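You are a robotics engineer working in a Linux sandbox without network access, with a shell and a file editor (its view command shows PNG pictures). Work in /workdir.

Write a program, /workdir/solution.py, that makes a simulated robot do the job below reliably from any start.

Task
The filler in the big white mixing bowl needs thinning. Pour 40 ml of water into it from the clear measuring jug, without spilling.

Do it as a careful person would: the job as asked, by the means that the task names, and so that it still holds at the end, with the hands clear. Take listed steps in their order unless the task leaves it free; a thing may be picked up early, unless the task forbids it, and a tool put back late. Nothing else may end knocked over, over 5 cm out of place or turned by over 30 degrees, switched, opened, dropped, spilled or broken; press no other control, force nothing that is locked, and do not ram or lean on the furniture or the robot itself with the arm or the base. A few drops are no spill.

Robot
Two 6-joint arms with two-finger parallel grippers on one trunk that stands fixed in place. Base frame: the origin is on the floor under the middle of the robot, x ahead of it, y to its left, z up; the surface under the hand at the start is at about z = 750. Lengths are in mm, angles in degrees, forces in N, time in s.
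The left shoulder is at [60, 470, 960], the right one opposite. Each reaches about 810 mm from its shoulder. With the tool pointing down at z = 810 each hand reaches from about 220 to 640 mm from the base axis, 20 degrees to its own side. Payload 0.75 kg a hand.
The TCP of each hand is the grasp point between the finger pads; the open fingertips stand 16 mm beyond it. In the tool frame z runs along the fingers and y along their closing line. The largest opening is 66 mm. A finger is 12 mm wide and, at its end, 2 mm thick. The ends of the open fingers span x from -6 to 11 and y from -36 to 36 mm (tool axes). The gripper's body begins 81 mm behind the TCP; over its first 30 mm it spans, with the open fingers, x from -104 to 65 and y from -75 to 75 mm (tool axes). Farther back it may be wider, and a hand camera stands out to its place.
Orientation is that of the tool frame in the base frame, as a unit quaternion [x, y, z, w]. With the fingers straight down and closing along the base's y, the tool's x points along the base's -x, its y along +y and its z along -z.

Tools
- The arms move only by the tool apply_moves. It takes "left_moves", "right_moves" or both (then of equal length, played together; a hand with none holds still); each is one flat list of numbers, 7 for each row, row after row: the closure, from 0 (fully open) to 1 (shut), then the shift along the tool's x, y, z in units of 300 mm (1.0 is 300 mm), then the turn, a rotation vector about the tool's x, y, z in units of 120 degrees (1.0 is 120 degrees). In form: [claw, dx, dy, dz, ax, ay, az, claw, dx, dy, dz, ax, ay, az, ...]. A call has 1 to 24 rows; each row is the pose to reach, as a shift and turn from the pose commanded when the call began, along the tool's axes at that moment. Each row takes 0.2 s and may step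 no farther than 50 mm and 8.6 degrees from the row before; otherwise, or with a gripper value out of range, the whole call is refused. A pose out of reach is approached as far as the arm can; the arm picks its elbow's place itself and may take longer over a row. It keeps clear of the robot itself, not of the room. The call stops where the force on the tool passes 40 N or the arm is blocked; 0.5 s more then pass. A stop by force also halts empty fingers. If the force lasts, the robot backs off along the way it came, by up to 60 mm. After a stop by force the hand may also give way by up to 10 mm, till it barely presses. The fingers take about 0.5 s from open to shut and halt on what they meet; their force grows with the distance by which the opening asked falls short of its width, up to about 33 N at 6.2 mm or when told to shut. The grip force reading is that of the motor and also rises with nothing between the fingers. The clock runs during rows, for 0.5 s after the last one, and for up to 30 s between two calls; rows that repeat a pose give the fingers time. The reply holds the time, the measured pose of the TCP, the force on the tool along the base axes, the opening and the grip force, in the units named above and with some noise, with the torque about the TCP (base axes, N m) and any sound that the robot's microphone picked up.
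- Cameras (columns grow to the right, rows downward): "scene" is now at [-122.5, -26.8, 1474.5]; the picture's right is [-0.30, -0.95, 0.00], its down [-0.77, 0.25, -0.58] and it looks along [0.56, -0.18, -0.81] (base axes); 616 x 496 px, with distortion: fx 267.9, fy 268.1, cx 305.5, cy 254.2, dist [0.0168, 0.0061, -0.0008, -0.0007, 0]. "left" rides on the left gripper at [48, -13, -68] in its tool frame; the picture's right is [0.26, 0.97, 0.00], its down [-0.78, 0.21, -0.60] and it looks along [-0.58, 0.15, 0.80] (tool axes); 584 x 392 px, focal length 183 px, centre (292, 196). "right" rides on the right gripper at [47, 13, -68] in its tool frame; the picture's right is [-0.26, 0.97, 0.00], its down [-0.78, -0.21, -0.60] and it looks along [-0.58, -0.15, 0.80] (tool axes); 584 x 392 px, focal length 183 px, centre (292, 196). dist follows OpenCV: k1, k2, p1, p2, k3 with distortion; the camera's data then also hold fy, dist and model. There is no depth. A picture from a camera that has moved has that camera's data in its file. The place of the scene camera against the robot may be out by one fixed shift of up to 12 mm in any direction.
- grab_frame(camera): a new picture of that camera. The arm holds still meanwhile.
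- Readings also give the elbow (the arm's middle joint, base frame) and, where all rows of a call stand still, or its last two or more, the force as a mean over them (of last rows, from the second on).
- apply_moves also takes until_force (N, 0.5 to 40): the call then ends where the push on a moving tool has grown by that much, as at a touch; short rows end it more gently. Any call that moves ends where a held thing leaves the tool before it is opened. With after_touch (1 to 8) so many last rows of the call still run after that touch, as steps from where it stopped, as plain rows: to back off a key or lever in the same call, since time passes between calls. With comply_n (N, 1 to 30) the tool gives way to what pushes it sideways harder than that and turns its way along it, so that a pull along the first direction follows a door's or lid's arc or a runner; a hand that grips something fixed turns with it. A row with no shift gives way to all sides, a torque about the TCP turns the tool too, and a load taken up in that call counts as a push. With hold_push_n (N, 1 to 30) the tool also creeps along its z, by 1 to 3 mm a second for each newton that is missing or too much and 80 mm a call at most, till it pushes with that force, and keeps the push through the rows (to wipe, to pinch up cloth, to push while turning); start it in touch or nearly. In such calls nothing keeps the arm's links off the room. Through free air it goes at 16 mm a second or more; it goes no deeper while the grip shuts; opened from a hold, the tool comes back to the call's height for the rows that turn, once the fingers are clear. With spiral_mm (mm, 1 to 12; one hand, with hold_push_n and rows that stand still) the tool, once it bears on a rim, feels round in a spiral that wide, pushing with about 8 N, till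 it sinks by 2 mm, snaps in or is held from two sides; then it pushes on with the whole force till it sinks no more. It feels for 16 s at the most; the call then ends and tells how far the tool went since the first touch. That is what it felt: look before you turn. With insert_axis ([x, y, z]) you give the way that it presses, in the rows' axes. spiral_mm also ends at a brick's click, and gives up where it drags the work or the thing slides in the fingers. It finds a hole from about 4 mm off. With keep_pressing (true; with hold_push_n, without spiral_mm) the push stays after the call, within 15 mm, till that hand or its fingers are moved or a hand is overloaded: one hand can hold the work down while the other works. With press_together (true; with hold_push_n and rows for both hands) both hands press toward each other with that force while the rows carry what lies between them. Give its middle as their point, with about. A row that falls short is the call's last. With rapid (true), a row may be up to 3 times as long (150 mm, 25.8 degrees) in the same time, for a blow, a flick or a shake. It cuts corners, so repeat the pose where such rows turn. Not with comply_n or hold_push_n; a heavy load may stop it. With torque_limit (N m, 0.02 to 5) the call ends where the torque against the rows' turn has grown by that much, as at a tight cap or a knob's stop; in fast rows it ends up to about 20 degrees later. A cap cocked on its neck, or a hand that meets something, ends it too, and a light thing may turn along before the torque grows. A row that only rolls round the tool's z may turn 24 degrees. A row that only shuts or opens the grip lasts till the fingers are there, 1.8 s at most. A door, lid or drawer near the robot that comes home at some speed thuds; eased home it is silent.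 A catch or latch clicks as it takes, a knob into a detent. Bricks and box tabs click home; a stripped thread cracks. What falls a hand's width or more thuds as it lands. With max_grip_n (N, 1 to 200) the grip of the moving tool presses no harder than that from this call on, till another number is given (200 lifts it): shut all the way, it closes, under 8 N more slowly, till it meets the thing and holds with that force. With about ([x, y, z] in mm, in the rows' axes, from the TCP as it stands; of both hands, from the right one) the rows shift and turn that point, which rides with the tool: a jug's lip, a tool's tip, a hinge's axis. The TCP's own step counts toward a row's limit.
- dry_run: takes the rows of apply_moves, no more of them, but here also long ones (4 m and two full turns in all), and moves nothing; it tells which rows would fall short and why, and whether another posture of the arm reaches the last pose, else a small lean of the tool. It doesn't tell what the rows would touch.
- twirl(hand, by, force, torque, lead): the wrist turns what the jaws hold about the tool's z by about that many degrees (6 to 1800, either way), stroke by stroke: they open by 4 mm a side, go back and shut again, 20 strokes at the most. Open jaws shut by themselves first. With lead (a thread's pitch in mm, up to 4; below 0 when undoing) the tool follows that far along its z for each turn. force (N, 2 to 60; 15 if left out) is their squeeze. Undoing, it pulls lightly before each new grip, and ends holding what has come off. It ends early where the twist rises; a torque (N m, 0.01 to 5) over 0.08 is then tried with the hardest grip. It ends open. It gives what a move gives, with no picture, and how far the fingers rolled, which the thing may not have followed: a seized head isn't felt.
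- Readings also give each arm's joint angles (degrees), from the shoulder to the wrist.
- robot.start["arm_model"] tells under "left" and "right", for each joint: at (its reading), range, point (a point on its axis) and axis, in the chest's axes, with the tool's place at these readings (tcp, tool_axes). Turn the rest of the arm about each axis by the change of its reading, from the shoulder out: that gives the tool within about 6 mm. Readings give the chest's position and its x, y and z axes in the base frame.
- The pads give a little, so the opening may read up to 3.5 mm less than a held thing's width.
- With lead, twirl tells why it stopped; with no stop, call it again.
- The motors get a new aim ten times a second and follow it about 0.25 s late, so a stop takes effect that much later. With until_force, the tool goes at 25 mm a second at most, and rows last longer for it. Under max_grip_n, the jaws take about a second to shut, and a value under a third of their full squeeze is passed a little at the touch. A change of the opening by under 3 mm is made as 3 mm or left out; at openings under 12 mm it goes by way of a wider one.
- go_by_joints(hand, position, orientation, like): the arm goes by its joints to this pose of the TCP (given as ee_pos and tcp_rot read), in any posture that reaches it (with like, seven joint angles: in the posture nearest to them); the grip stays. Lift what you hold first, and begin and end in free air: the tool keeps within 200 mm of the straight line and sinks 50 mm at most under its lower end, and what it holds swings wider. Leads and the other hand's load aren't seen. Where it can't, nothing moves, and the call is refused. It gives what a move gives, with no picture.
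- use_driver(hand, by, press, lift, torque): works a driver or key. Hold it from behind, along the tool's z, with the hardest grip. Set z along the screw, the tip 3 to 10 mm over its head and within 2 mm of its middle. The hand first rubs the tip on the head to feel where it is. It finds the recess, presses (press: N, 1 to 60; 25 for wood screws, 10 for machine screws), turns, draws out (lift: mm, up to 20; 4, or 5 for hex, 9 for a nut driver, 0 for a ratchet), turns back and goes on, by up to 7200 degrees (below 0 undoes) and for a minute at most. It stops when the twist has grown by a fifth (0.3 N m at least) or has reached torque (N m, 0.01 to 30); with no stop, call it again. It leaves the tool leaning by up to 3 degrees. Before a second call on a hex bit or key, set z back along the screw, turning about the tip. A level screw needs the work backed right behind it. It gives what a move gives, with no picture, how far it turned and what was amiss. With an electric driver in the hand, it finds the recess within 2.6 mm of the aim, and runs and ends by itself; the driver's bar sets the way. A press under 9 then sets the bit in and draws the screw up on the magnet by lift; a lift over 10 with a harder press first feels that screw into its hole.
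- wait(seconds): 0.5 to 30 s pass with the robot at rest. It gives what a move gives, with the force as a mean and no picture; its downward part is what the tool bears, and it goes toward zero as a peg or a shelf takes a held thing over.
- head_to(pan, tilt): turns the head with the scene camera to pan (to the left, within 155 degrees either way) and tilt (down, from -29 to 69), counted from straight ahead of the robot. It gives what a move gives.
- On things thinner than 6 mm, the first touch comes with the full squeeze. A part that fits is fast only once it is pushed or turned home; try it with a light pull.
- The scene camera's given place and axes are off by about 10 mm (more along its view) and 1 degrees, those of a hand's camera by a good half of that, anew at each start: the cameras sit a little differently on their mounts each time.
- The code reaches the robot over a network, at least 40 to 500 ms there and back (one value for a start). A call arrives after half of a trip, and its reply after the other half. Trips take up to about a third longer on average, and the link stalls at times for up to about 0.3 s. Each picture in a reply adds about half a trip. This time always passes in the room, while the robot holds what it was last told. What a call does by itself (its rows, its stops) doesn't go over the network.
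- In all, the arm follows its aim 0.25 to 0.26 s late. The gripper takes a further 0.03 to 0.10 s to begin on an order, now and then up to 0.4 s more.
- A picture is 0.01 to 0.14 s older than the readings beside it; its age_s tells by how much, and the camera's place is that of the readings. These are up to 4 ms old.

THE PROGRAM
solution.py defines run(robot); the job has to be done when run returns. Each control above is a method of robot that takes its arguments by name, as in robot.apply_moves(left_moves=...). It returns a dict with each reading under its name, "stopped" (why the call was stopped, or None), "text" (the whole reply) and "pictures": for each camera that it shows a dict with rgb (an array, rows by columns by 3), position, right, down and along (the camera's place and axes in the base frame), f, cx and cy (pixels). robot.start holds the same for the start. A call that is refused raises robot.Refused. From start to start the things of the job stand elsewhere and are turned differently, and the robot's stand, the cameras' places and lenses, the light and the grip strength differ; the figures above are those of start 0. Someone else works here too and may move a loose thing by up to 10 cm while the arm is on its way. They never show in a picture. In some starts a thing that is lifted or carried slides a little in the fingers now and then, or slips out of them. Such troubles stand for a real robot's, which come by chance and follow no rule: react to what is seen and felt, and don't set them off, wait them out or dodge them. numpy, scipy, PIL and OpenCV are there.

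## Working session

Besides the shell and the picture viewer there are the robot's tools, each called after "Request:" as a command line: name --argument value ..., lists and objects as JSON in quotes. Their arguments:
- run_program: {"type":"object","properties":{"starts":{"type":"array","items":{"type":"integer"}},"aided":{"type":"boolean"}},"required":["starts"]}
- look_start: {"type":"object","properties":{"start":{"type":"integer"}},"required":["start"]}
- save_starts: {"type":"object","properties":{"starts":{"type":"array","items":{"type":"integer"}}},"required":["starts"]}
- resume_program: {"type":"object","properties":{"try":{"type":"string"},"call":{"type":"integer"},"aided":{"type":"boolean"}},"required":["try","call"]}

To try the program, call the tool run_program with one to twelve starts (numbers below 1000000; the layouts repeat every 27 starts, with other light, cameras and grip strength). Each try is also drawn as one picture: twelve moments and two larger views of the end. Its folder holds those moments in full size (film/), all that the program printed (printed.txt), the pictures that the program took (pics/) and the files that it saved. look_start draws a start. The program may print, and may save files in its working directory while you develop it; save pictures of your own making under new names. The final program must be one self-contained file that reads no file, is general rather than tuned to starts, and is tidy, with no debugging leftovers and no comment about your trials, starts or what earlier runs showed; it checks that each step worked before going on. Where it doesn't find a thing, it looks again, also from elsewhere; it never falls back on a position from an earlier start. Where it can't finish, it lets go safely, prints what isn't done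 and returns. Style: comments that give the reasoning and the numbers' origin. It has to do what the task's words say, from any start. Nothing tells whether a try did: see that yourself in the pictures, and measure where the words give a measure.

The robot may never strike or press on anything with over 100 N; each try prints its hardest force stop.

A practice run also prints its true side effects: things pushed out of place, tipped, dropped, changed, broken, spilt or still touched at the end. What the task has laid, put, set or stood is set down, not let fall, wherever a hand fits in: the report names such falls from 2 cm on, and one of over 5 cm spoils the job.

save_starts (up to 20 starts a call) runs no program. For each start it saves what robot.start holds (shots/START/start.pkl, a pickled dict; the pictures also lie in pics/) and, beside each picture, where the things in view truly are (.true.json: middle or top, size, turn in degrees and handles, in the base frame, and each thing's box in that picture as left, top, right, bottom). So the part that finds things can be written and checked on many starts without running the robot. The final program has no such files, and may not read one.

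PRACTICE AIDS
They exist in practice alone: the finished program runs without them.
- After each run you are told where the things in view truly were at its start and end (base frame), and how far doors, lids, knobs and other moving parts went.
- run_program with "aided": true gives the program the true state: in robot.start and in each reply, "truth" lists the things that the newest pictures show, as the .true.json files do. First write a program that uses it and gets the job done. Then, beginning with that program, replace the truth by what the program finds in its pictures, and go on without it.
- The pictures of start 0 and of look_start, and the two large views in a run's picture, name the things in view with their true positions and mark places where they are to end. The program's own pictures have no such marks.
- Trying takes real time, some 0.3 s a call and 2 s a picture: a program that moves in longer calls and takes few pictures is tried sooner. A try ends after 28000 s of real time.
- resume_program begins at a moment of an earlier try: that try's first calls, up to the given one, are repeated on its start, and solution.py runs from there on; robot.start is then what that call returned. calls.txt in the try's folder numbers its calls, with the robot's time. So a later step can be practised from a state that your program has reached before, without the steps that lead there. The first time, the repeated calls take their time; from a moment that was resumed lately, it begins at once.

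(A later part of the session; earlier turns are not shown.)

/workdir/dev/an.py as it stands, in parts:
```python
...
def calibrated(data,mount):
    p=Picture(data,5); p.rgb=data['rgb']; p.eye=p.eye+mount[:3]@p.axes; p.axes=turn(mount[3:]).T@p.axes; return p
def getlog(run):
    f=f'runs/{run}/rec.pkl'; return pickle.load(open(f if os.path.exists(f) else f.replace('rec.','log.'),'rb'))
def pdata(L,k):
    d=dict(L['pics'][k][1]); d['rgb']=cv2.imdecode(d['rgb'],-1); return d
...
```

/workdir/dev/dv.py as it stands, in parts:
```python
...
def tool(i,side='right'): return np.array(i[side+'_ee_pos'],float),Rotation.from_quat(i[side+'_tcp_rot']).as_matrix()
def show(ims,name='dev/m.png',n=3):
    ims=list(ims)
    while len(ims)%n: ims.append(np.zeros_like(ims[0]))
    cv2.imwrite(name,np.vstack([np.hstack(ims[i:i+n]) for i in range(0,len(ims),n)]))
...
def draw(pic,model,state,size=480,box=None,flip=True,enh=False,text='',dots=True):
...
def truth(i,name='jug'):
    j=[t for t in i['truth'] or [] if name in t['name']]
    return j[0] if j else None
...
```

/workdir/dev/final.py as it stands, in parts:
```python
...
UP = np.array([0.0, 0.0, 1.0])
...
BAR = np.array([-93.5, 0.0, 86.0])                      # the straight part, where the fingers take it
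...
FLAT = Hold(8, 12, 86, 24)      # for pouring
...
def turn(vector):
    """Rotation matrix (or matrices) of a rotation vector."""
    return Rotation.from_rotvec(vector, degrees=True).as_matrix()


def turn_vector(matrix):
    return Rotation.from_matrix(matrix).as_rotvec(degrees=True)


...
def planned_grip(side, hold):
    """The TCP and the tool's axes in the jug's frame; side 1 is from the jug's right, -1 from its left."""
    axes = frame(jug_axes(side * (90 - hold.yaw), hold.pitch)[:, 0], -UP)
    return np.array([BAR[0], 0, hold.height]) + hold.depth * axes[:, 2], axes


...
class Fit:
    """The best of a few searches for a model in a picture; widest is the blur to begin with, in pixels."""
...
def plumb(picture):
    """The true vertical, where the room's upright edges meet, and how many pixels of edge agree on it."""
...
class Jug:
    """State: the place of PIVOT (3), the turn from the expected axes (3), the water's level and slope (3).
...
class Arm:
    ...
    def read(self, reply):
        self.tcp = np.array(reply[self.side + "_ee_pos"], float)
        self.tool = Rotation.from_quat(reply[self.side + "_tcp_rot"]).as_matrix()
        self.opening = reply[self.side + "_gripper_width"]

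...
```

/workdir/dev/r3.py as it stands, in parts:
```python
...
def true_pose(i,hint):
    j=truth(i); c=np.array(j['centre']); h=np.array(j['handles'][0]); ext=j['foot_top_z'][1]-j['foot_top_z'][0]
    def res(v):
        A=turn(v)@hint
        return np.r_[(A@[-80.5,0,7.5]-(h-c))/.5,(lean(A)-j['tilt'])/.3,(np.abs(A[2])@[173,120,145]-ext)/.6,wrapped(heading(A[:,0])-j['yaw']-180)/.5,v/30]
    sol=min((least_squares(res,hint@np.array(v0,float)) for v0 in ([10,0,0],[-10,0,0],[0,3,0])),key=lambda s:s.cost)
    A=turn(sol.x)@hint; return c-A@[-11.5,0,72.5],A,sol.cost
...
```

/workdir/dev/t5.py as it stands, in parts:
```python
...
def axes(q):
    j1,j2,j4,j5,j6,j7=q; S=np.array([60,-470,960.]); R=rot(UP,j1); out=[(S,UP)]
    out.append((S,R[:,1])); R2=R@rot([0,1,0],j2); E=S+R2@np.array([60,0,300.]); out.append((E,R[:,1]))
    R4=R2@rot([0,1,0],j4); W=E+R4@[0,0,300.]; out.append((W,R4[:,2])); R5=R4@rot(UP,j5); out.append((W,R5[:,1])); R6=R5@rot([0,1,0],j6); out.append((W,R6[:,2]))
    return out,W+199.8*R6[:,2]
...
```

```bash
cd /workdir; sed -n 720,1112p dev/final.py
```

```text
            model = Jug(picture, guess, np.eye(3), self.level, [8, 8, 5, .3, .3, .1, 8, .05, .05], ABOVE, 2.0)
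            body = Fit(picture, model, self.rng, widest=6)
            if body.merit < 30:
                continue
            (place, axes), level, spread = body.pose, body.state[6], [2, 2, 2, .3, .3, 3, 2, .05, .05]
            turned = [Jug(picture, place, axes @ jug_axes(spout), level, spread, FACING) for spout in headings]
            scores = np.array([merit_of(picture, model, model.expected) for model in turned])
            best = scores.argmax()
            rival = scores[np.abs(wrapped(headings - headings[best])) > 25].max()
            if scores[best] < max(rival + 4, 10):
                continue
            model = Jug(picture, place, turned[best].axes, level, spread, ABOVE + FACING, 0.5)
            seen = Fit(picture, model, self.rng, widest=3)
            base, axes = seen.pose
            self.place, self.spout = np.r_[base[:2], TABLE], heading(axes[:, 0])
            if self.origin is None:
                self.origin, self.level = self.place, seen.state[6]
            return True
        return False

    def locate(self):
        """Finds the standing jug: first where it was left, then anywhere, with the head turned three ways."""
        if self.origin is not None and self.overview(self.place, (285, 245, 205)):
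            return
        for pan in (-4, -25, 15):
            if any(self.overview(place, (200, 240, 280)) for place in self.survey(pan)):
                return
        raise Trouble("the bowl and the standing jug were not found")

    # ---- measuring the water

    def gauge_view(self, base, spout, aside, elevation, distance):
        return self.left.viewpoint(base + 33 * UP, spout + SCALE + aside, elevation, distance, skew=32)

    def suits(self, place, spout, slack):
        """Can a jug that stands so be both gauged by the left hand and taken for pouring by the right one?

        At a heading of about 40 its scale faces the left shoulder and its right side the right one.
        The limits on reach keep all joints within their ranges.
        """
        hand = hand_pose(planned_grip(1, FLAT), place, jug_axes(spout), 10)
        return (abs(spout - 40) < 24 and place[0] > 334 - slack and clears_deck(*hand)
                and 385 - 2 * slack < self.right.reach(*hand) < 490 + slack
                and self.left.reach(*self.gauge_view(place, spout, *VIEWS[2])) < 545 + slack)

    def gauge(self):
        """The water in the standing jug, or None unless four views agree on its level within 0.6 mm."""
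        base, axes, level = self.place, jug_axes(self.spout), self.level
        spread, wobble, levels = [14, 14, 12, .3, .3, 4, 4, .05, .05], 3.0, []   # the two arms err differently
        self.left.claw = 0.9
        for view in VIEWS:
            self.left.look_from(*self.gauge_view(base, self.spout, *view))
            picture = self.picture("left")
            model = Jug(picture, base, axes, level, spread, GAUGE, wobble)
            seen = Fit(picture, model, self.rng, tries=2 if levels else 5)
            if seen.merit > 35:
                base, axes = seen.pose
                levels.append(seen.state[6])
                spread, wobble, level = [4, 4, 4, .5, .5, 1.5, 2, .05, .05], 1.0, np.median(levels)
            elif not levels:
                break   # the first view is from afar; the hand goes no nearer to a jug it has not seen
        self.left.look_from(*self.gauge_view(base, self.spout, -10, 45, 330))
        self.left.park()
        agreed = [other for other in levels if abs(other - level) < 0.6]
        if len(agreed) < 4:
            return None
        self.level = np.mean(agreed)
        return volume(self.level)

    def measure(self):
        for _ in range(ATTEMPTS):
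            self.locate()
            if not self.suits(self.place, self.spout, 45):
                self.rearrange()
            elif water := self.gauge():
                return water
        raise Trouble("the water in the jug could not be measured")

    # ---- taking, carrying and standing the jug

    def plan_stand(self, grip):
        """The suitable place on the bare table that is nearest to where the jug was found."""
        arm, table = self.right, self.room.channels["table"]

        def bare(place):
            ring = self.room.project(place + 75 * level_dir(np.arange(0, 360, 10)))
            return np.percentile(sample(table, ring[None]), 8) > brightest - 0.5

        def fits(place, spout):
            tcp, tool = hand_pose(grip, place, jug_axes(spout))
            coming = wrist(*hand_pose(planned_grip(1, FLAT), place, jug_axes(spout), 70))
            return (self.suits(place, spout, 0) and arm.reach(tcp, tool) < 510
                    and clears_deck(tcp - 35 * level_dir(heading(tool[:, 2])), tool)
                    and np.linalg.norm((coming - self.bowl)[:2]) > RIM_OUTSIDE + 52)

        brightest = np.percentile(table, 92)
        steps = [np.array([x, y, 0]) for x in range(-200, 201, 20) for y in range(-200, 201, 20)]
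        for place in self.origin + sorted(steps, key=np.linalg.norm):
            if np.linalg.norm((place - self.bowl)[:2]) > 260 and bare(place):   # off the bowl's drop sheet
                for spout in (44, 36):   # the fingers turn the jug back by some degrees as they shut
                    if fits(place, spout):
                        return place, spout
        raise Trouble("there is no free place within reach to stand the jug")

    def rearrange(self):
        """Stands the jug where it suits, after nudging it on the table if the hand cannot get a deep hold."""
        arm, axes = self.right, jug_axes(self.spout)
        side = 1 if axes[:, 1] @ (self.place + axes @ BAR - arm.shoulder) > 0 else -1
        tcp, tool = hand_pose(planned_grip(side, SLOPING), self.place, axes, 10)
        bend = wrapped(heading(wrist(tcp, tool) - arm.shoulder) - heading(tool[:, 2]))
        if not clears_deck(tcp, tool):
            self.handle(side, ENTRY, lambda: self.nudge(25, 0))
        elif arm.reach(tcp, tool) > 575 or abs(bend) < 30:   # in line with the forearm, the wrist would flip
            self.handle(side, ENTRY, lambda: self.nudge(0, 25 * side))
        else:
            self.handle(side, SLOPING, self.lift)

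    def handle(self, side, hold, *steps):
        """Takes the jug and does the steps; whatever comes of them, it ends standing and let go."""
        if hold is not ENTRY:
            self.stand = self.plan_stand(planned_grip(side, hold))
        try:
            self.take(side, hold)
            for step in steps:
                step()
        except Trouble as trouble:
            print(f"Starting over, since {trouble}.")
        self.put_away()

    def spot_beside(self, picture, base, axes, spread, wobble, tries):
        spreads = [spread, spread, spread, .4, .4, min(spread / 3, 3), 2, .05, .05]
        return Fit(picture, Jug(picture, base, axes, self.level, spreads, BESIDE, wobble), self.rng, tries=tries)

    def line_up(self, grip):
        """Brings the hand to 55 mm before the handle, and gives the jug's pose as seen from there.

        The readings are off by an amount that changes with the arm's posture. A jug seen from nearly
        the gripping posture is off by the same amount, so the two errors cancel.
        """
        arm, base, axes = self.right, self.place, jug_axes(self.spout)
        for _ in range(3):
            arm.go(*hand_pose(grip, base, axes, 125), step=14, swing=4, rounds=1, within=12)
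            picture = self.picture("right")
            seen = self.spot_beside(picture, base, axes, 10, 2.5, 3)
            for _ in range(3):
                if seen.merit < 38:   # doubtful: search more widely
                    wide = self.spot_beside(picture, base, axes, 25, 4, 3)
                    seen = max(seen, wide, self.spot_beside(picture, *wide.pose, 6, 2, 2), key=lambda fit: fit.merit)
            if seen.merit < 24:
                break
            shift, (base, axes) = np.linalg.norm(seen.pose[0] - base), seen.pose
            if seen.merit > 35 or shift < 15:
                for _ in range(3):
                    arm.go(*hand_pose(grip, base, axes, 55), step=14, swing=4, rounds=3, within=3)
                    seen = self.spot_beside(self.picture("right"), base, axes, 3, 0.7, 2)
                    base, axes = seen.pose
                    if seen.merit < 15 or np.linalg.norm(hand_pose(grip, base, axes, 55)[0] - arm.tcp) < 5:
                        break
                if seen.merit > 15:
                    return base, axes
                break
        raise Trouble("the jug's handle is not where it was seen")

    def take(self, side, hold):
        arm, entry, grip = self.right, planned_grip(side, ENTRY), planned_grip(side, hold)
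        arm.claw = 1 - 30 / 66   # wide enough for the bar, narrow enough for one finger to enter the loop
        tcp, tool = hand_pose(entry, self.place + 110 * UP, jug_axes(self.spout), 90)
        arm.go(*arm.drawn_in(tcp, tool @ turn([0, 35, 0]), 550), step=25, swing=6)
        self.near_jug, self.too_high = True, 0.0
        base, axes = self.line_up(entry)
        arm.go(*hand_pose(entry, base, axes, 22), step=8)
        arm.go(*hand_pose(planned_grip(side, ENTRY._replace(yaw=hold.yaw)), base, axes), step=8, rounds=1)
        if hold is ENTRY:
            arm.set_jaws(0)
        else:
            arm.go(*hand_pose(grip, base, axes, 10), step=8, swing=2.5, rounds=2)
            for deeper in (5, 10, 15, 21):
                arm.set_jaws(16)   # nearly shut, so that the inner finger does not push the jug's wall
                arm.go(*hand_pose(grip, base, axes, -deeper), step=5, rounds=2, within=2.5)
                arm.set_jaws(0)
                if arm.opening < SEATED:
                    break
        if not GRIPPED[0] < arm.opening < GRIPPED[1]:
            raise Trouble("the fingers did not shut on the handle")
        self.picked, self.grip = (arm.tcp - axes @ grip[0], axes), (grip[0], axes.T @ arm.tool)

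    def held(self):
        """The held jug's base and axes, going by the arm's readings."""
        axes = self.right.tool @ self.grip[1].T
        return self.right.tcp - axes @ self.grip[0], axes

    def tilt(self):
        return np.degrees(np.arccos(np.clip(self.held()[1][2, 2], -1, 1)))

    def carry(self, base, axes, **pace):
        self.right.go(*self.right.drawn_in(*hand_pose(self.grip, base, axes), 580), **pace)

    def aloft(self, base, axes):
        """The hand's pose with the jug well above the bowl's rim and all else on the table."""
        return self.right.drawn_in(*hand_pose(self.grip, base + 180 * UP, axes))

    def nudge(self, ahead, degrees):
        base, axes = self.picked
        self.place = self.place + [ahead, 0, 0]
        self.carry(base + [ahead, 0, 0], turn(degrees * UP) @ axes, step=6, swing=1.5)

    def lift(self):
        base, axes = self.picked
        self.lifted, self.right.slipped = True, False
        self.carry(base + 30 * UP, axes, step=6)
        self.right.go(*self.aloft(base, axes))

    def swing_over(self, *there):
        """Carries the jug there. A hand that has to cross the forearm's line does so high and far out,
        where the forearm is level and the wrist need not flip."""
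        arm = self.right
        poses = (arm.tcp, arm.tool), there
        outward = [(wrist(*pose) - arm.shoulder) * [1, 1, 0] for pose in poses]
        bends = [np.cross(out, tool[:, 2])[2] for out, (_, tool) in zip(outward, poses)]
        if bends[0] * bends[1] < 0:
            bearing = heading(outward[0] + outward[1])
            tool = jug_axes(bearing - heading(self.grip[1][:, 2])) @ self.grip[1]
            arm.go(arm.shoulder + 450 * level_dir(bearing) + 245 * UP + WRIST * tool[:, 2], tool, step=20, swing=4)
        arm.go(*there, step=20, swing=4)

    def put_down(self):
        arm, (base, axes), (place, spout) = self.right, self.picked, self.stand
        if self.tilt() > 25:
            arm.go(*self.pour_pose(12, 80), swing=4)   # the last drops still fall into the bowl
        grip_height = hand_pose(self.grip, base, axes)[0][2]
        axes = turn((spout - heading(axes[:, 0])) * UP) @ axes
        hanging = axes @ turn([0, -SAG, 0])
        base = np.r_[place[:2], base[2]] + (axes - hanging) @ BAR
        self.swing_over(*self.aloft(base, hanging))
        self.carry(base + 75 * UP, hanging, rounds=1, within=8)
        self.carry(base + 45 * UP, hanging, step=10)
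        self.place = place
        # Feel for the table. Friction can pass for a touch, and the jug may hang lower than it was taken,
        # so a touch counts only near the height of the grip, or where a firmer push gets no farther.
        for force in (7, 13, 13, 20, 20):
            before = arm.tcp[2] - grip_height
            with suppress(Blocked):
                below = wrist(arm.aim_tcp, arm.aim_tool) - (before + 30) * UP
                arm.glide(below, arm.aim_tool, 5, 3, hold=0, until_force=force)
            height = arm.tcp[2] - grip_height
            if height < 8 or (height > before - 3 and force >= (13 if height < 22 else 20)):
                break
        self.lifted, self.too_high = False, np.clip(height, 0, 25)

    def withdraw(self):
        """Lets go and takes the finger out of the handle's loop.

        A jug that has swung between the pads rights itself toward the hand, by up to 40 mm. So the hand
        stays low for as long as the deck allows, and goes up only 125 mm away.
        """
        arm, bearing = self.right, heading(self.right.tool[:, 2])
        away, steep = -level_dir(bearing), frame(jug_axes(bearing, ENTRY.pitch)[:, 0], -UP)
        arm.set_jaws(16)
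        tcp, tool = arm.tcp + (3 - self.too_high) * UP, arm.tool
        low = max([15] + [back for back in (30, 45, 60, 75) if clears_deck(tcp + back * away, tool)])
        arm.go(tcp + 15 * away, tool, step=6)
        arm.set_jaws(30)
        if low > 15:
            arm.go(tcp + low * away, tool, step=8)
        arm.go(*arm.drawn_in(tcp + (low + 55) * away + 22 * UP, steep, 580), step=10)
        arm.go(*arm.drawn_in(tcp + max(low + 60, 125) * away + 55 * UP, steep, 570), step=14)
        arm.go(*arm.drawn_in(arm.tcp + 95 * UP, steep), step=25)
        self.near_jug = False

    def put_away(self):
        """A jug that has slipped may still hang in the fingers, so they only ever open on the table."""
        for _ in range(3):
            if self.lifted:
                with suppress(Trouble):
                    self.put_down()
        if self.lifted:
            raise Trouble("the jug could not be set down")
        if self.near_jug:
            self.withdraw()

    # ---- pouring

    def pour_pose(self, tilt, rise=0.0):
        """The hand's pose for this tilt of the jug. The wrist's centre stays put, so that its light joints
        alone do the tipping; it is placed for the lip to be over the bowl at a usual pouring tilt."""
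        arm = self.right
        spout = heading(self.bowl - arm.shoulder) - 58   # keeps the wrist's joints mid-range
        axes = jug_axes(spout, 65)
        # The jug's belly clears the rim, and the stream's forward throw ends in the bowl's middle.
        lip = np.r_[self.bowl[:2], RIM_HEIGHT + 115 + rise] - 12 * level_dir(spout)
        centre = wrist(*hand_pose(self.grip, lip - axes @ LIP, axes))
        tool = jug_axes(spout, tilt) @ self.grip[1]
        reach = np.clip(np.linalg.norm(centre - arm.shoulder) - 40, 535, 570)
        return arm.drawn_in(centre + WRIST * tool[:, 2], tool, reach)

    def tip(self, angles):
        """Tips the jug on by these angles, one a row, about the wrist's centre."""
        arm, axis = self.right, self.held()[1][:, 1]
        tools = [turn(angle * axis) @ arm.aim_tool for angle in angles]
        arm.play([(wrist(arm.aim_tcp, arm.aim_tool) + WRIST * tool[:, 2], tool) for tool in tools])

    def bowl_moved(self):
        """Looks at the bowl again, since someone may have moved it, and follows it if so."""
        bowl = self.spot_bowl(self.picture("scene"), self.bowl, 120)
        if bowl is None:
            self.robot.head_to(pan=self.rng.uniform(-25, 15), tilt=50)
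            bowl = self.spot_bowl(self.picture("scene"), self.bowl, 180)
        if bowl is None:
            raise Trouble("the bowl is not where it was seen")
        if np.linalg.norm((bowl - self.bowl)[:2]) < 25:
            return False
        self.bowl = bowl
        self.stand = self.plan_stand(self.grip)
        return True

    def check_grip(self):
        if self.right.slipped or not LOOSE < self.right.opening < SEATED + 0.7:
            raise Trouble("the handle does not lie firmly in the fingers")

    def note_lead(self, leads):
        """Adds to leads how many degrees farther the jug is tilted than the arm's readings say.

        The readings are off by up to 6 degrees, and one degree is about 9 ml; so the hand camera
        takes the true vertical from the room.
        """
        self.check_grip()
        up, votes = plumb(self.picture("right"))
        if votes > 150:
            jug_up = self.right.tool @ planned_grip(1, FLAT)[1][2]
            leads.append(np.degrees(np.arccos(up @ jug_up)) + SAG - self.tilt())

    def pour(self, water, excess):
        """One dip: tips the jug by excess beyond the tilt at which its water reaches the lip, and back."""
        arm, brim, leads = self.right, brim_tilt(water), []
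        self.check_grip()
        self.swing_over(*self.pour_pose(15, 80))
        for _ in range(3):
            arm.go(*self.pour_pose(brim - 32, 95), rounds=1, within=12)
            if not self.bowl_moved():
                break
        # Creep up to the brim, each time allowing for the larger of the last two leads.
        self.note_lead(leads)
        arm.go(*self.pour_pose(brim - 18 - max(leads, default=7)), step=10, swing=1.5)
        for short in (9, 3):
            self.note_lead(leads)
            missing = max(brim - short - max(leads[-2:], default=7) - self.tilt(), 1)
            self.tip([*np.linspace(0, missing, int(missing) + 2)[1:], missing])
        self.note_lead(leads)
        agreed = [lead for lead in leads if abs(lead - np.median(leads)) < 0.6]
        if len(agreed) < 3:
            raise Trouble("the pictures do not agree on the jug's tilt")
        base, axes = self.held()
        if self.bowl_moved() or np.linalg.norm((base + axes @ LIP - self.bowl)[:2]) > RIM_INSIDE - 37:
            raise Trouble("the spout is not well over the bowl")
        # The whole dip is one call, so that the network's delays do not change its timing: down by a degree
        # a row, four rows at the peak, then briskly back so that the stream breaks off cleanly.
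        peak = brim + excess - np.mean(agreed) - self.tilt()
        self.dipped = True
        self.tip([*np.arange(peak, 0, -1.0)[::-1], *[peak] * 4, *np.arange(peak - 4, -9, -3)])

    def do(self):
        start = water = self.measure()
        bias = 0.0   # degrees by which the dips act deeper than planned
        for _ in range(ATTEMPTS):
            planned, self.dipped = excess_for((AMOUNT - self.poured - 1) / water), False
            self.handle(1, FLAT, self.lift, lambda: self.pour(water, planned - bias))
            before, water = water, self.measure()
            self.poured, dipped, self.dipped = start - water, self.dipped, False
            if self.poured > AMOUNT - NEAR:
                return
            if dipped:   # about half of a miss is chance, the rest will come again
                bias += 0.5 * (excess_for(1 - water / before) - planned)
        raise Trouble("too many dips fell short")

    def finish(self):
        self.put_away()
        self.left.park()
        self.right.park()


def run(robot):
    job = Job(robot)
    try:
        job.do()
        verdict = "Done" if job.poured < AMOUNT + 2 * NEAR else "Too much went in"
        print(f"{verdict}: by the jug's level, {job.poured:.1f} ml were poured into the bowl.")
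    except (Trouble, robot.Refused) as trouble:
        unknown = " and one dip that was not measured" if job.dipped else ""
        print(f"Not done: {trouble}. Poured so far: {job.poured:.0f} of {AMOUNT:.0f} ml{unknown}.")
    try:
        job.finish()
    except (Trouble, robot.Refused) as trouble:
        print(f"The hands are not clear: {trouble}.")
```

```bash
cd /workdir; cat dev/x13.py; cat dev/r8.py; cat dev/an.py; nproc
```

```text
import pickle, sys, traceback, time
T0 = time.time(); LIMIT = 2300
np.set_printoptions(precision=1, suppress=True, linewidth=200)
LOG = {"pics": [], "calls": [], "fits": [], "notes": []}
class Spy:
    def __init__(s, robot): s.robot = robot; s.start = robot.start; s.Refused = robot.Refused; s.last = robot.start
    def __getattr__(s, name):
        def call(**kw):
            if time.time() - T0 > LIMIT: raise RuntimeError('practice time limit')
            r = getattr(s.robot, name)(**kw)
            if name == "grab_frame":
                c = kw["camera"]; d = dict(r["pictures"][c]); d["rgb"] = cv2.imencode(".png", d["rgb"])[1]
                LOG["pics"].append((c, d, dict(s.last, truth=r.get("truth"), call=len(LOG["calls"]))))
            else:
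                s.last = {k: v for k, v in r.items() if k not in ("pictures", "truth")}
            LOG["calls"].append((name, sys._getframe(1).f_code.co_name, {k: v for k, v in r.items() if k not in ("pictures", "truth")}))
            return r
        return call
_init = Fit.__init__
def _fit(s, picture, model, *a, **k):
    _init(s, picture, model, *a, **k)
    LOG["fits"].append(dict(kind=type(model).__name__, where=sys._getframe(1).f_code.co_name, pic=len(LOG["pics"]) - 1, eye=picture.eye.copy(), cam=picture.axes.copy(), state=s.state, merit=s.merit,
             model={k: v for k, v in vars(model).items() if k != "picture"}))
Fit.__init__ = _fit
def note(*a): LOG["notes"].append((len(LOG["calls"]), len(LOG["pics"]), a))
NOISY = True
_take, _gauge, _stand, _down, _pour, _lead, _run = Job.take, Job.gauge, Job.plan_stand, Job.put_down, Job.pour, Job.note_lead, run
def take(self, side, hold):
    _take(self, side, hold); NOISY and print("take", hold.pitch * side, self.right.opening, end=" "); note("grip", side, self.right.opening, *self.grip, self.picked, tuple(hold))
def gauge(self):
    water = _gauge(self); note("level", water, self.level); NOISY and print("water", water and round(water, 1)); return water
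def plan_stand(self, grip):
    stand = _stand(self, grip); note("stand", *stand); return stand
def put_down(self):
    _down(self); self.picture("right"); note("touch", self.too_high); NOISY and print(f"down {self.too_high:.0f}/{self.right.opening}", end=" ")
def note_lead(self, leads):
    _lead(self, leads); self.leads = leads
def pour(self, water, excess):
    _pour(self, water, excess); note("dip", water, excess, self.leads, self.right.opening); NOISY and print("dip", round(excess, 2), np.round(self.leads, 1), self.right.opening, end=" ")
for f in (take, gauge, plan_stand, put_down, note_lead, pour): setattr(Job, f.__name__, f)
def run(robot):
    try: _run(Spy(robot))
    except Exception: print([(f.name, f.lineno) for f in traceback.extract_tb(sys.exc_info()[2])][1:], repr(sys.exc_info()[1])[:150])
    finally: pickle.dump(LOG, open("log.pkl", "wb"))
exec(open('dev/r3.py').read().split("if __name__")[0])
def dips(r):
    L=getlog(r); mt=[f['state'] for f in L['fits'] if f['kind']=='Fingers'][0]
    seq=[];cur=[]
    for k,(c,d,i) in enumerate(L['pics']):
        if c=='right' and i['right_gripper_width']<12 and truth(i) and truth(i).get('tilt',0)>20 and truth(i)['foot_top_z'][0]>770: cur.append(k)
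        elif c=='right' and cur: seq.append(cur); cur=[]
    lv=[(p,a[1]) for c,p,a in L['notes'] if a[0]=='level' and a[1]]
    for ks in seq:
        out=[]
        for k in ks:
            c,d,i=L['pics'][k]; P,R=tool(i); pic=calibrated(pdata(L,k),mt); up,v=plumb(pic)
            G=planned_grip(1,FLAT)[1]; hint=R@G.T; b,A,cost=true_pose(i,hint)
            out.append((np.degrees(np.arccos(up@R@G[2])),truth(i)['tilt'],v,i['right_gripper_width']))
        o=np.array(out); T=Rotation.align_vectors([UP],[up])[0].as_matrix(); rot=turn_vector((T@hint).T@A)
        sag=o[:,1]-o[:,0]; good=np.abs(sag-np.median(sag))<1
        dip=[(c,a) for c,p,a in L['notes'] if a[0]=='dip' and ks[-1]<p<=ks[-1]+3]
        s=f"{r[:3]}:{r[-3:]} p{ks[0]} sag {sag.round(1)} {sag[good].mean():.2f} v{o[:,2].round().astype(int)} w{o[[0,-1],3]} rot{rot.round().astype(int)} off {np.degrees(np.arctan2(A[2,1],-A[2,0])):.0f}"
        if dip:
            c,a=dip[0]; w0=[w for p,w in lv if p<=ks[0]][-1]; w1=[w for p,w in lv if p>ks[-1]][:1]
            if w1: s+=f" | w{L['calls'][c-1][2]['right_gripper_width']} e {a[2]:.2f} V {w0:.0f} got {w0-w1[0]:.1f} miss {excess_for(1-w1[0]/w0)-a[2]:.2f} unexplained {excess_for(1-w1[0]/w0)-a[2]-sag[good].mean()+2.8:.2f}"
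        print(s)
if __name__=='__main__':
    for r in sys.argv[1:]: dips(r)
exec(open('dev/dv.py').read())
exec(open('dev/final.py').read())
np.set_printoptions(precision=1,suppress=True,linewidth=200)
import os
def lean(axes): return np.degrees(np.arccos(np.clip(axes[2,2],-1,1)))
def calibrated(data,mount):
    p=Picture(data,5); p.rgb=data['rgb']; p.eye=p.eye+mount[:3]@p.axes; p.axes=turn(mount[3:]).T@p.axes; return p
def getlog(run):
    f=f'runs/{run}/rec.pkl'; return pickle.load(open(f if os.path.exists(f) else f.replace('rec.','log.'),'rb'))
def pdata(L,k):
    d=dict(L['pics'][k][1]); d['rgb']=cv2.imdecode(d['rgb'],-1); return d
def fitpic(L,f):
    d=pdata(L,f['pic']); pic=Picture(d,gap=3 if L['pics'][f['pic']][0]=='scene' else 5); pic.eye,pic.axes=f['eye'],f['cam']; pic.rgb=d['rgb']
    m=object.__new__(globals()[f['kind']]); vars(m).update(f['model']); m.picture=pic; return pic,m
def calls(L,a,b,side='right'):
    for n,(name,w,r) in list(enumerate(L['calls']))[a:b]:
        if name!='grab_frame': print(n+1,name[:5],round(r['time']),np.array(r[side+'_ee_pos']),np.array(r[side+'_joint angles'])[[0,1,3,4,5,6]].round(),np.array(r[side+'_wrist_force']).round(),r[side+'_gripper_width'],(r['stopped'] or '')[:50])
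def overlay(L,ns,n=4,size=440,**k):
    show([draw(*fitpic(L,L['fits'][i]),L['fits'][i]['state'],size=size,text=str(i),flip=L['pics'][L['fits'][i]['pic']][0]!='scene',**k) for i in ns],n=n)
def raw(L,ks,n=3):
    show([cv2.putText(cv2.cvtColor(pdata(L,k)['rgb'],cv2.COLOR_RGB2BGR)[::-1,::-1].copy(),str(k),(5,20),0,.7,(0,255,255),2) for k in ks],n=n)
2
```

```bash
cd /workdir; ls runs | tail -30 | tr '\n' ' '; python3 dev/r8.py $(ls runs | grep -E '^04[678]_' | tr '\n' ' ') 2>&1 | cut -c1-220
```

```text
043_start405 043_start407 043_start410 043_start413 044_start400 044_start401 044_start402 044_start404 044_start405 044_start408 044_start414 044_start416 045_start401 046_start416 047_start400 047_start401 047_start403 047_start405 047_start416 047_start418 047_start421 047_start422 048_start403 048_start405 048_start416 048_start433 048_start434 048_start436 048_start446 048_start453 Traceback (most recent call last):
  File "/workdir/dev/r8.py", line 24, in <module>
    for r in sys.argv[1:]: dips(r)
                           ~~~~^^^
  File "/workdir/dev/r8.py", line 3, in dips
    L=getlog(r); mt=[f['state'] for f in L['fits'] if f['kind']=='Fingers'][0]
  File "<string>", line 9, in getlog
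FileNotFoundError: [Errno 2] No such file or directory: 'runs/046_start416/log.pkl'
```

```bash
cd /workdir; python3 dev/r8.py $(ls runs | grep -E '^04[78]_' | tr '\n' ' ') 2>&1 | cut -c1-220; cat dev/r3.py | head -30
```

```text
047:400 p16 sag [3.  3.2 3.1 3.2] 3.11 v[323 470 246 231] w[2.7 2.7] rot[-4  3 -7] off -10 | w2.3 e 7.02 V 202 got 36.2 miss 0.09 unexplained -0.22
047:400 p31 sag [3.4 3.4 3.5 2.8] 3.27 v[331 449 308 267] w[2. 2.] rot[-5  2 -5] off -7 | w2.0 e 3.01 V 166 got 2.1 miss -0.11 unexplained -0.59
047:401 p15 sag [2.5 2.6 1.7 3.1] 2.51 v[599 847 702 733] w[2.  1.6] rot[ 0  3 -6] off -4 | w1.6 e 6.75 V 216 got 34.3 miss -0.07 unexplained 0.22
047:401 p30 sag [3.  2.6 3.  2.2] 2.68 v[752 770 711 748] w[1.6 1.6] rot[ 3  2 -6] off -3 | w1.6 e 3.47 V 182 got 8.0 miss 0.26 unexplained 0.38
047:403 p15 sag [2.4 3.3 2.8 3.2] 2.89 v[753 568 587 665] w[2.3 2.3] rot[ 1  3 -6] off -5
047:416 p16 sag [-2.4  4.1  3.8  3.8] 3.92 v[746 609 710 524] w[1. 1.] rot[-2  4 -5] off -5 | w0.8 e 6.21 V 254 got 46.6 miss 0.99 unexplained -0.13
047:418 p21 sag [3.  2.6 3.  2.9] 2.91 v[1207  892  952  847] w[2.1 2.1] rot[ 3  3 -7] off -2 | w2.1 e 6.56 V 227 got 33.9 miss -0.12 unexplained -0.23
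047:418 p37 sag [3.  3.  2.7 2.7] 2.85 v[1067 1036 1060  853] w[2.1 2.1] rot[ 2  3 -6] off -2 | w2.1 e 3.51 V 193 got 7.8 miss 0.13 unexplained 0.09
047:421 p16 sag [3.  3.3 2.9 2.2] 2.84 v[763 660 725 578] w[2.4 2.4] rot[ 1  2 -7] off -5 | w2.4 e 6.53 V 229 got 33.8 miss -0.13 unexplained -0.18
047:421 p35 sag [3.1 2.5 3.  2.2] 2.69 v[700 575 608 611] w[2.4 2.4] rot[ 2  2 -6] off -5 | w2.4 e 3.51 V 196 got 7.1 miss 0.02 unexplained 0.13
047:422 p25 sag [3.1 2.5 2.9 2.8] 2.82 v[781 677 664 542] w[2.9 2.9] rot[  1   3 -10] off -10 | w2.3 e 7.14 V 196 got 35.8 miss 0.04 unexplained 0.02
047:422 p40 sag [3.7 3.2 3.7 3.8] 3.61 v[862 666 567 478] w[1.8 1.8] rot[-2  3 -6] off -8 | w1.8 e 3.17 V 161 got 3.7 miss 0.04 unexplained -0.77
048:403 p16 sag [2.5 2.7 2.4 3.3] 2.73 v[582 689 623 698] w[2.7 2.7] rot[ 1  3 -9] off -8 | w2.7 e 7.72 V 188 got 42.1 miss 0.36 unexplained 0.43
048:405 p16 sag [2.9 3.5 1.1 2.6] 3.01 v[433 348 327 338] w[2.5 2.5] rot[-2  2 -6] off -9 | w2.5 e 6.77 V 239 got 42.5 miss 0.31 unexplained 0.10
048:416 p17 sag [2.9 3.4 2.3 2.6] 2.80 v[624 557 391 515] w[2.9 2.9] rot[  5   3 -11] off -6 | w2.9 e 6.56 V 254 got 38.5 miss -0.05 unexplained -0.05
048:433 p17 sag [2.  2.4 2.7 2.7] 2.43 v[482 556 583 577] w[2.6 2.6] rot[ 2  3 -9] off -9 | w2.6 e 6.88 V 232 got 38.1 miss -0.08 unexplained 0.29
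048:434 p17 sag [6.7 5.2 4.4 4. ] 4.53 v[845 777 899 839] w[3.4 3.4] rot[-11   2 -12] off -17 | w3.4 e 7.69 V 189 got 45.1 miss 0.61 unexplained -1.12
048:436 p31 sag [4.7 4.3 4.2 4.2] 4.36 v[ 762  845 1085 1061] w[1.6 1.6] rot[-6  4 -8] off -10 | w1.6 e 7.27 V 215 got 51.2 miss 1.03 unexplained -0.53
048:446 p19 sag [3.7 3.5 2.8 3.1] 3.26 v[704 782 889 879] w[2.  1.6] rot[-2  3 -6] off -3 | w1.6 e 6.98 V 225 got 49.3 miss 0.97 unexplained 0.51
048:453 p26 sag [3.2 2.7 1.1 6.3] 2.93 v[385 295 334 301] w[2.5 2.5] rot[ -1   6 -10] off -7
048:453 p41 sag [4.  3.2 0.4 5.6] 3.63 v[373 185 350 350] w[2.7 2.7] rot[ -4   5 -12] off -12
048:453 p56 sag [3.3 2.7 2.3 2.6] 2.73 v[344 252 306 254] w[1.6 1.6] rot[-2  3 -7] off -6 | w1.1 e 6.83 V 208 got 40.5 miss 0.62 unexplained 0.69
exec(open('dev/an.py').read())
def true_pose(i,hint):
    j=truth(i); c=np.array(j['centre']); h=np.array(j['handles'][0]); ext=j['foot_top_z'][1]-j['foot_top_z'][0]
    def res(v):
        A=turn(v)@hint
        return np.r_[(A@[-80.5,0,7.5]-(h-c))/.5,(lean(A)-j['tilt'])/.3,(np.abs(A[2])@[173,120,145]-ext)/.6,wrapped(heading(A[:,0])-j['yaw']-180)/.5,v/30]
    sol=min((least_squares(res,hint@np.array(v0,float)) for v0 in ([10,0,0],[-10,0,0],[0,3,0])),key=lambda s:s.cost)
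    A=turn(sol.x)@hint; return c-A@[-11.5,0,72.5],A,sol.cost
if __name__=='__main__':
  for r in sys.argv[1:]:
    L=getlog(r); print('==',r); last=None; out=''
    for k,(c,d,i) in enumerate(L['pics']):
        g=[(p,a) for cc,p,a in L['notes'] if a[0]=='grip' and p<=k]
        if c!='right' or not g or i['right_gripper_width']>20 or not truth(i): continue
        p,a=g[-1]; P,R=tool(i); hint=R@a[4].T; b,A,cost=true_pose(i,hint)
        v=np.r_[R.T@(b+A@BAR-P),turn_vector(hint.T@A)]
        if last is None or last[0]!=p: out+=f'\n g{a[1]}'
        if last is None or last[0]!=p or np.abs(v-last[1]).max()>2.5: out+=f" [{k} {lean(hint):.0f}° bar{v[:3].round().astype(int).tolist()} rot{v[3:].round().astype(int).tolist()} w{i['right_gripper_width']}]".replace(', ',',')
        last=p,v
    print(out[1:])
```

```bash
cd /workdir; cat dev/dv.py; cat > dev/b1.py <<'E'
exec(open('dev/an.py').read())
ims=[]
for r,k in (('048_start403',19),('048_start434',20),('048_start436',34),('048_start446',22)):
    L=getlog(r); ims.append(cv2.resize(cv2.cvtColor(pdata(L,k)['rgb'],cv2.COLOR_RGB2BGR)[::-1,::-1].copy(),None,fx=1.5,fy=1.5,interpolation=cv2.INTER_CUBIC))
show(ims,n=2)
E
python3 dev/b1.py
```

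```text
import pickle,sys,time,json,glob
exec(open('dev/vis.py').read())
np.set_printoptions(precision=2, suppress=True, linewidth=170)
from scipy.optimize import least_squares
def load(run): return {t:(p,r) for t,p,r in pickle.load(open(f'runs/{run}/log.pkl','rb'))}
S6=[f'006_start{s}' for s in (1,2,4,7,11,14,15,18,21,23,25,26)]
def tool(i,side='right'): return np.array(i[side+'_ee_pos'],float),Rotation.from_quat(i[side+'_tcp_rot']).as_matrix()
def show(ims,name='dev/m.png',n=3):
    ims=list(ims)
    while len(ims)%n: ims.append(np.zeros_like(ims[0]))
    cv2.imwrite(name,np.vstack([np.hstack(ims[i:i+n]) for i in range(0,len(ims),n)]))
COL={'bright':(0,0,255),'finger':(0,255,255),'dark':(0,255,255),'line':(0,255,0),'blue':(255,0,255),'tint':(0,128,255),'red':(255,255,0)}
def draw(pic,model,state,size=480,box=None,flip=True,enh=False,text='',dots=True):
    o=model.outline(pic,state); uv,n=normals(pic,model,state,o); H,W=pic.rgb.shape[:2]
    if box is None:
        a=uv[(uv[:,0]>0)&(uv[:,0]<W)&(uv[:,1]>0)&(uv[:,1]<H)]
        if len(a)<2: a=np.array([[0,0],[W,H]])
        c=(a.min(0)+a.max(0))/2; h=(a.max(0)-a.min(0)).max()/2+8
    else: c=np.array(box[:2]); h=box[2]
    s=size/(2*h)*(-1 if flip else 1); M=np.array([[s,0,size/2-s*c[0]],[0,s,size/2-s*c[1]]])
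    im=cv2.warpAffine(cv2.cvtColor(pic.rgb,cv2.COLOR_RGB2BGR),M,(size,size),flags=cv2.INTER_CUBIC)
    if enh: im=np.clip(128+2.5*(im.astype(np.float32)-cv2.GaussianBlur(im,(0,0),25)),0,255).astype(np.uint8)
    for q,cue in zip(uv@M[:,:2].T+M[:,2],o.cues):
        if dots and np.abs(q).max()<5000: cv2.circle(im,(int(q[0]*16),int(q[1]*16)),20,COL[cue],-1,cv2.LINE_AA,4)
    cv2.putText(im,text,(4,16),0,0.55,(0,0,255),2)
    return im
def truth(i,name='jug'):
    j=[t for t in i['truth'] or [] if name in t['name']]
    return j[0] if j else None
def jaxes(spout,tilt=0): return turn(UP*spout)@turn([0,tilt,0])
def jtruth(i):
    j=truth(i); R=jaxes(j['yaw']+180); return np.array(j['centre'])-R@[-11.5,0,72.5],R
def mount(p,i,rng):
    pic=Picture(p); m=Fingers(pic,*tool(i),i['right_gripper_width'])
    return refine(pic,m,search(pic,m,m.expected,m.prior,rng,blurs=(8,8,6,6,4,4,3,3,2,2,1.3,1.3)),(3,2,1,1))[0]
```

View /workdir/dev/m.png

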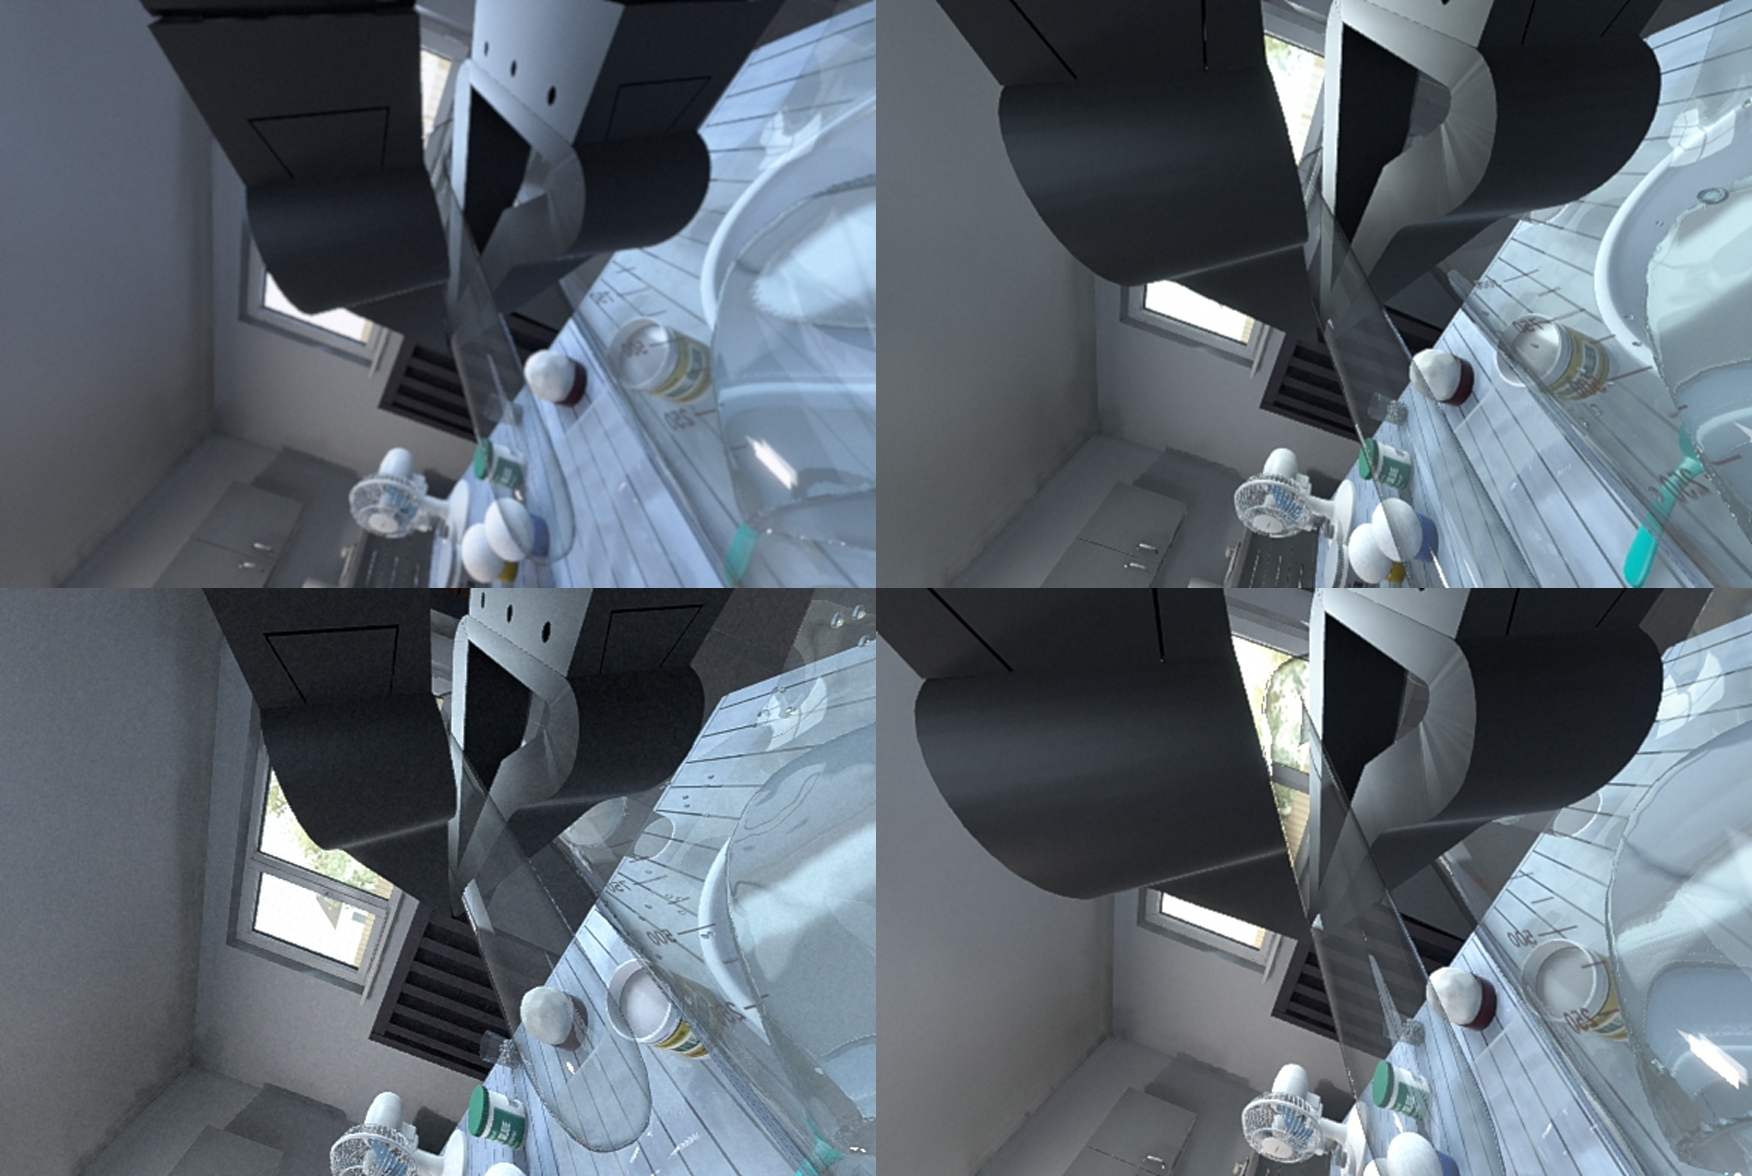

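```bash
cd /workdir; cat > dev/b2.py <<'E'
exec(open('dev/r3.py').read().split("if __name__")[0])
HELD=[("side","line",1),("side","dark",.5),("handle","line",1),("handle","dark",.5),("marks","red",1),("figures","red",1),("floor","line",.5),("base","line",.5)]
class Held(Jug):
    PIVOT=BAR
    def __init__(s,pic,base,axes):
        Jug.__init__(s,pic,base,axes,32,[1]*9,HELD)
        s.prior[:3,:3]=axes@np.diag([2,4,4])**2@axes.T; s.prior[3:6,3:6]=axes@np.diag([4,1,3])**2@axes.T
def seqs(L):
    seq=[];cur=[]
    for k,(c,d,i) in enumerate(L['pics']):
        if c=='right' and i['right_gripper_width']<12 and truth(i) and truth(i).get('tilt',0)>20 and truth(i)['foot_top_z'][0]>770: cur.append(k)
        elif c=='right' and cur: seq.append(cur); cur=[]
    return seq
if __name__=='__main__':
  rng=np.random.default_rng(0); ims=[]
  for r in sys.argv[1:]:
    L=getlog(r); mt=[f['state'] for f in L['fits'] if f['kind']=='Fingers'][0]
    for ks in seqs(L):
        s=f'{r[:3]}:{r[-3:]} p{ks[0]}'
        for k in ks:
            c,d,i=L['pics'][k]; P,R=tool(i); pic=calibrated(pdata(L,k),mt); up,v=plumb(pic)
            g=planned_grip(1,FLAT); A0=R@g[1].T; bar=P-R[:,2]*30; A=A0@turn([0,2.8,-7])
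            f=Fit(pic,Held(pic,bar-A@BAR,A),rng,tries=4); b,A=f.pose
            s+=f" | m{f.merit:.0f} {turn_vector(A0.T@A).round(1)}"
        s+=f" bar {(R.T@(b+A@BAR-P)).round()}"
        T=Rotation.align_vectors([UP],[up])[0].as_matrix(); b,A,cost=true_pose(i,A0); print(s,'true',turn_vector((T@A0).T@A).round(1))
        ims.append(draw(pic,f.model,f.state,box=(170,190,200),text=r[-3:]))
  show(ims[:8],n=4)
E
time python3 dev/b2.py 048_start403 048_start405 048_start416 048_start433 048_start434 048_start436 048_start446 048_start453
```

```text
048:403 p16 | m18 [ -1.6   4.  -10.7] | m22 [-0.2  4.  -8.9] | m18 [ 1.   3.  -8.7] | m18 [ 0.6  3.3 -9.1] bar [  2.  -1. -21.] true [ 1.1  3.1 -8.9]
048:405 p16 | m18 [-0.4  3.1 -7.9] | m16 [ 1.   2.8 -8.5] | m18 [ 1.6  2.4 -8.4] | m18 [ 2.1  1.5 -8.2] bar [ -3.   1. -25.] true [-2.1  2.5 -5.7]
048:416 p17 | m21 [  3.    2.8 -10.4] | m17 [  2.1   3.4 -10.2] | m17 [ 2.2  2.9 -9.6] | m17 [ 2.   3.  -9.5] bar [ -4.  -1. -21.] true [  4.9   2.8 -10.9]
048:433 p17 | m24 [-0.3  3.3 -8.9] | m21 [ 0.2  3.3 -9.3] | m23 [-0.5  3.4 -9.2] | m22 [ 0.4  3.1 -8.8] bar [  1.  -1. -21.] true [ 1.9  2.8 -9.3]
048:434 p17 | m11 [-5.   2.  -4.4] | m9 [-6.9  2.8 -8.1] | m9 [-1.6  2.8 -5.8] | m8 [ 4.3  2.4 -7.9] bar [ -1.  -2. -25.] true [-11.2   2.4 -11.5]
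048:436 p31 | m16 [-9.3  4.  -9.6] | m18 [-8.9  4.4 -9.7] | m12 [ -4.5   2.6 -10.3] | m12 [-4.6  2.6 -8.5] bar [  4.  -1. -28.] true [-6.1  3.5 -8.1]
048:446 p19 | m25 [-1.8  2.4 -6.8] | m23 [-2.1  2.7 -6.8] | m21 [-2.3  2.9 -6.7] | m21 [-1.9  2.4 -6.8] bar [  3.  -0. -27.] true [-2.2  3.  -5.6]
048:453 p26 | m21 [-1.5  3.5 -8.7] | m22 [-1.7  3.7 -8.9] | m18 [-1.3  3.7 -9. ] | m18 [-0.9  3.4 -8.9] bar [  2.  -1. -23.] true [ -1.2   6.2 -10. ]
048:453 p41 | m19 [-6.9  4.1 -6.6] | m14 [-7.4  4.4 -6. ] | m15 [ -2.3   2.9 -11.3] | m14 [-3.7  2.7 -7.5] bar [ -2.  -0. -27.] true [ -4.2   5.1 -11.8]
048:453 p56 | m22 [-4.9  4.3 -6.6] | m20 [-4.5  3.9 -6.8] | m17 [-3.   2.8 -6.6] | m20 [-1.6  2.  -7.1] bar [ -2.  -2. -26.] true [-1.9  2.7 -7. ]
real	1m7.377s
user	1m6.407s
sys	0m1.948s
```

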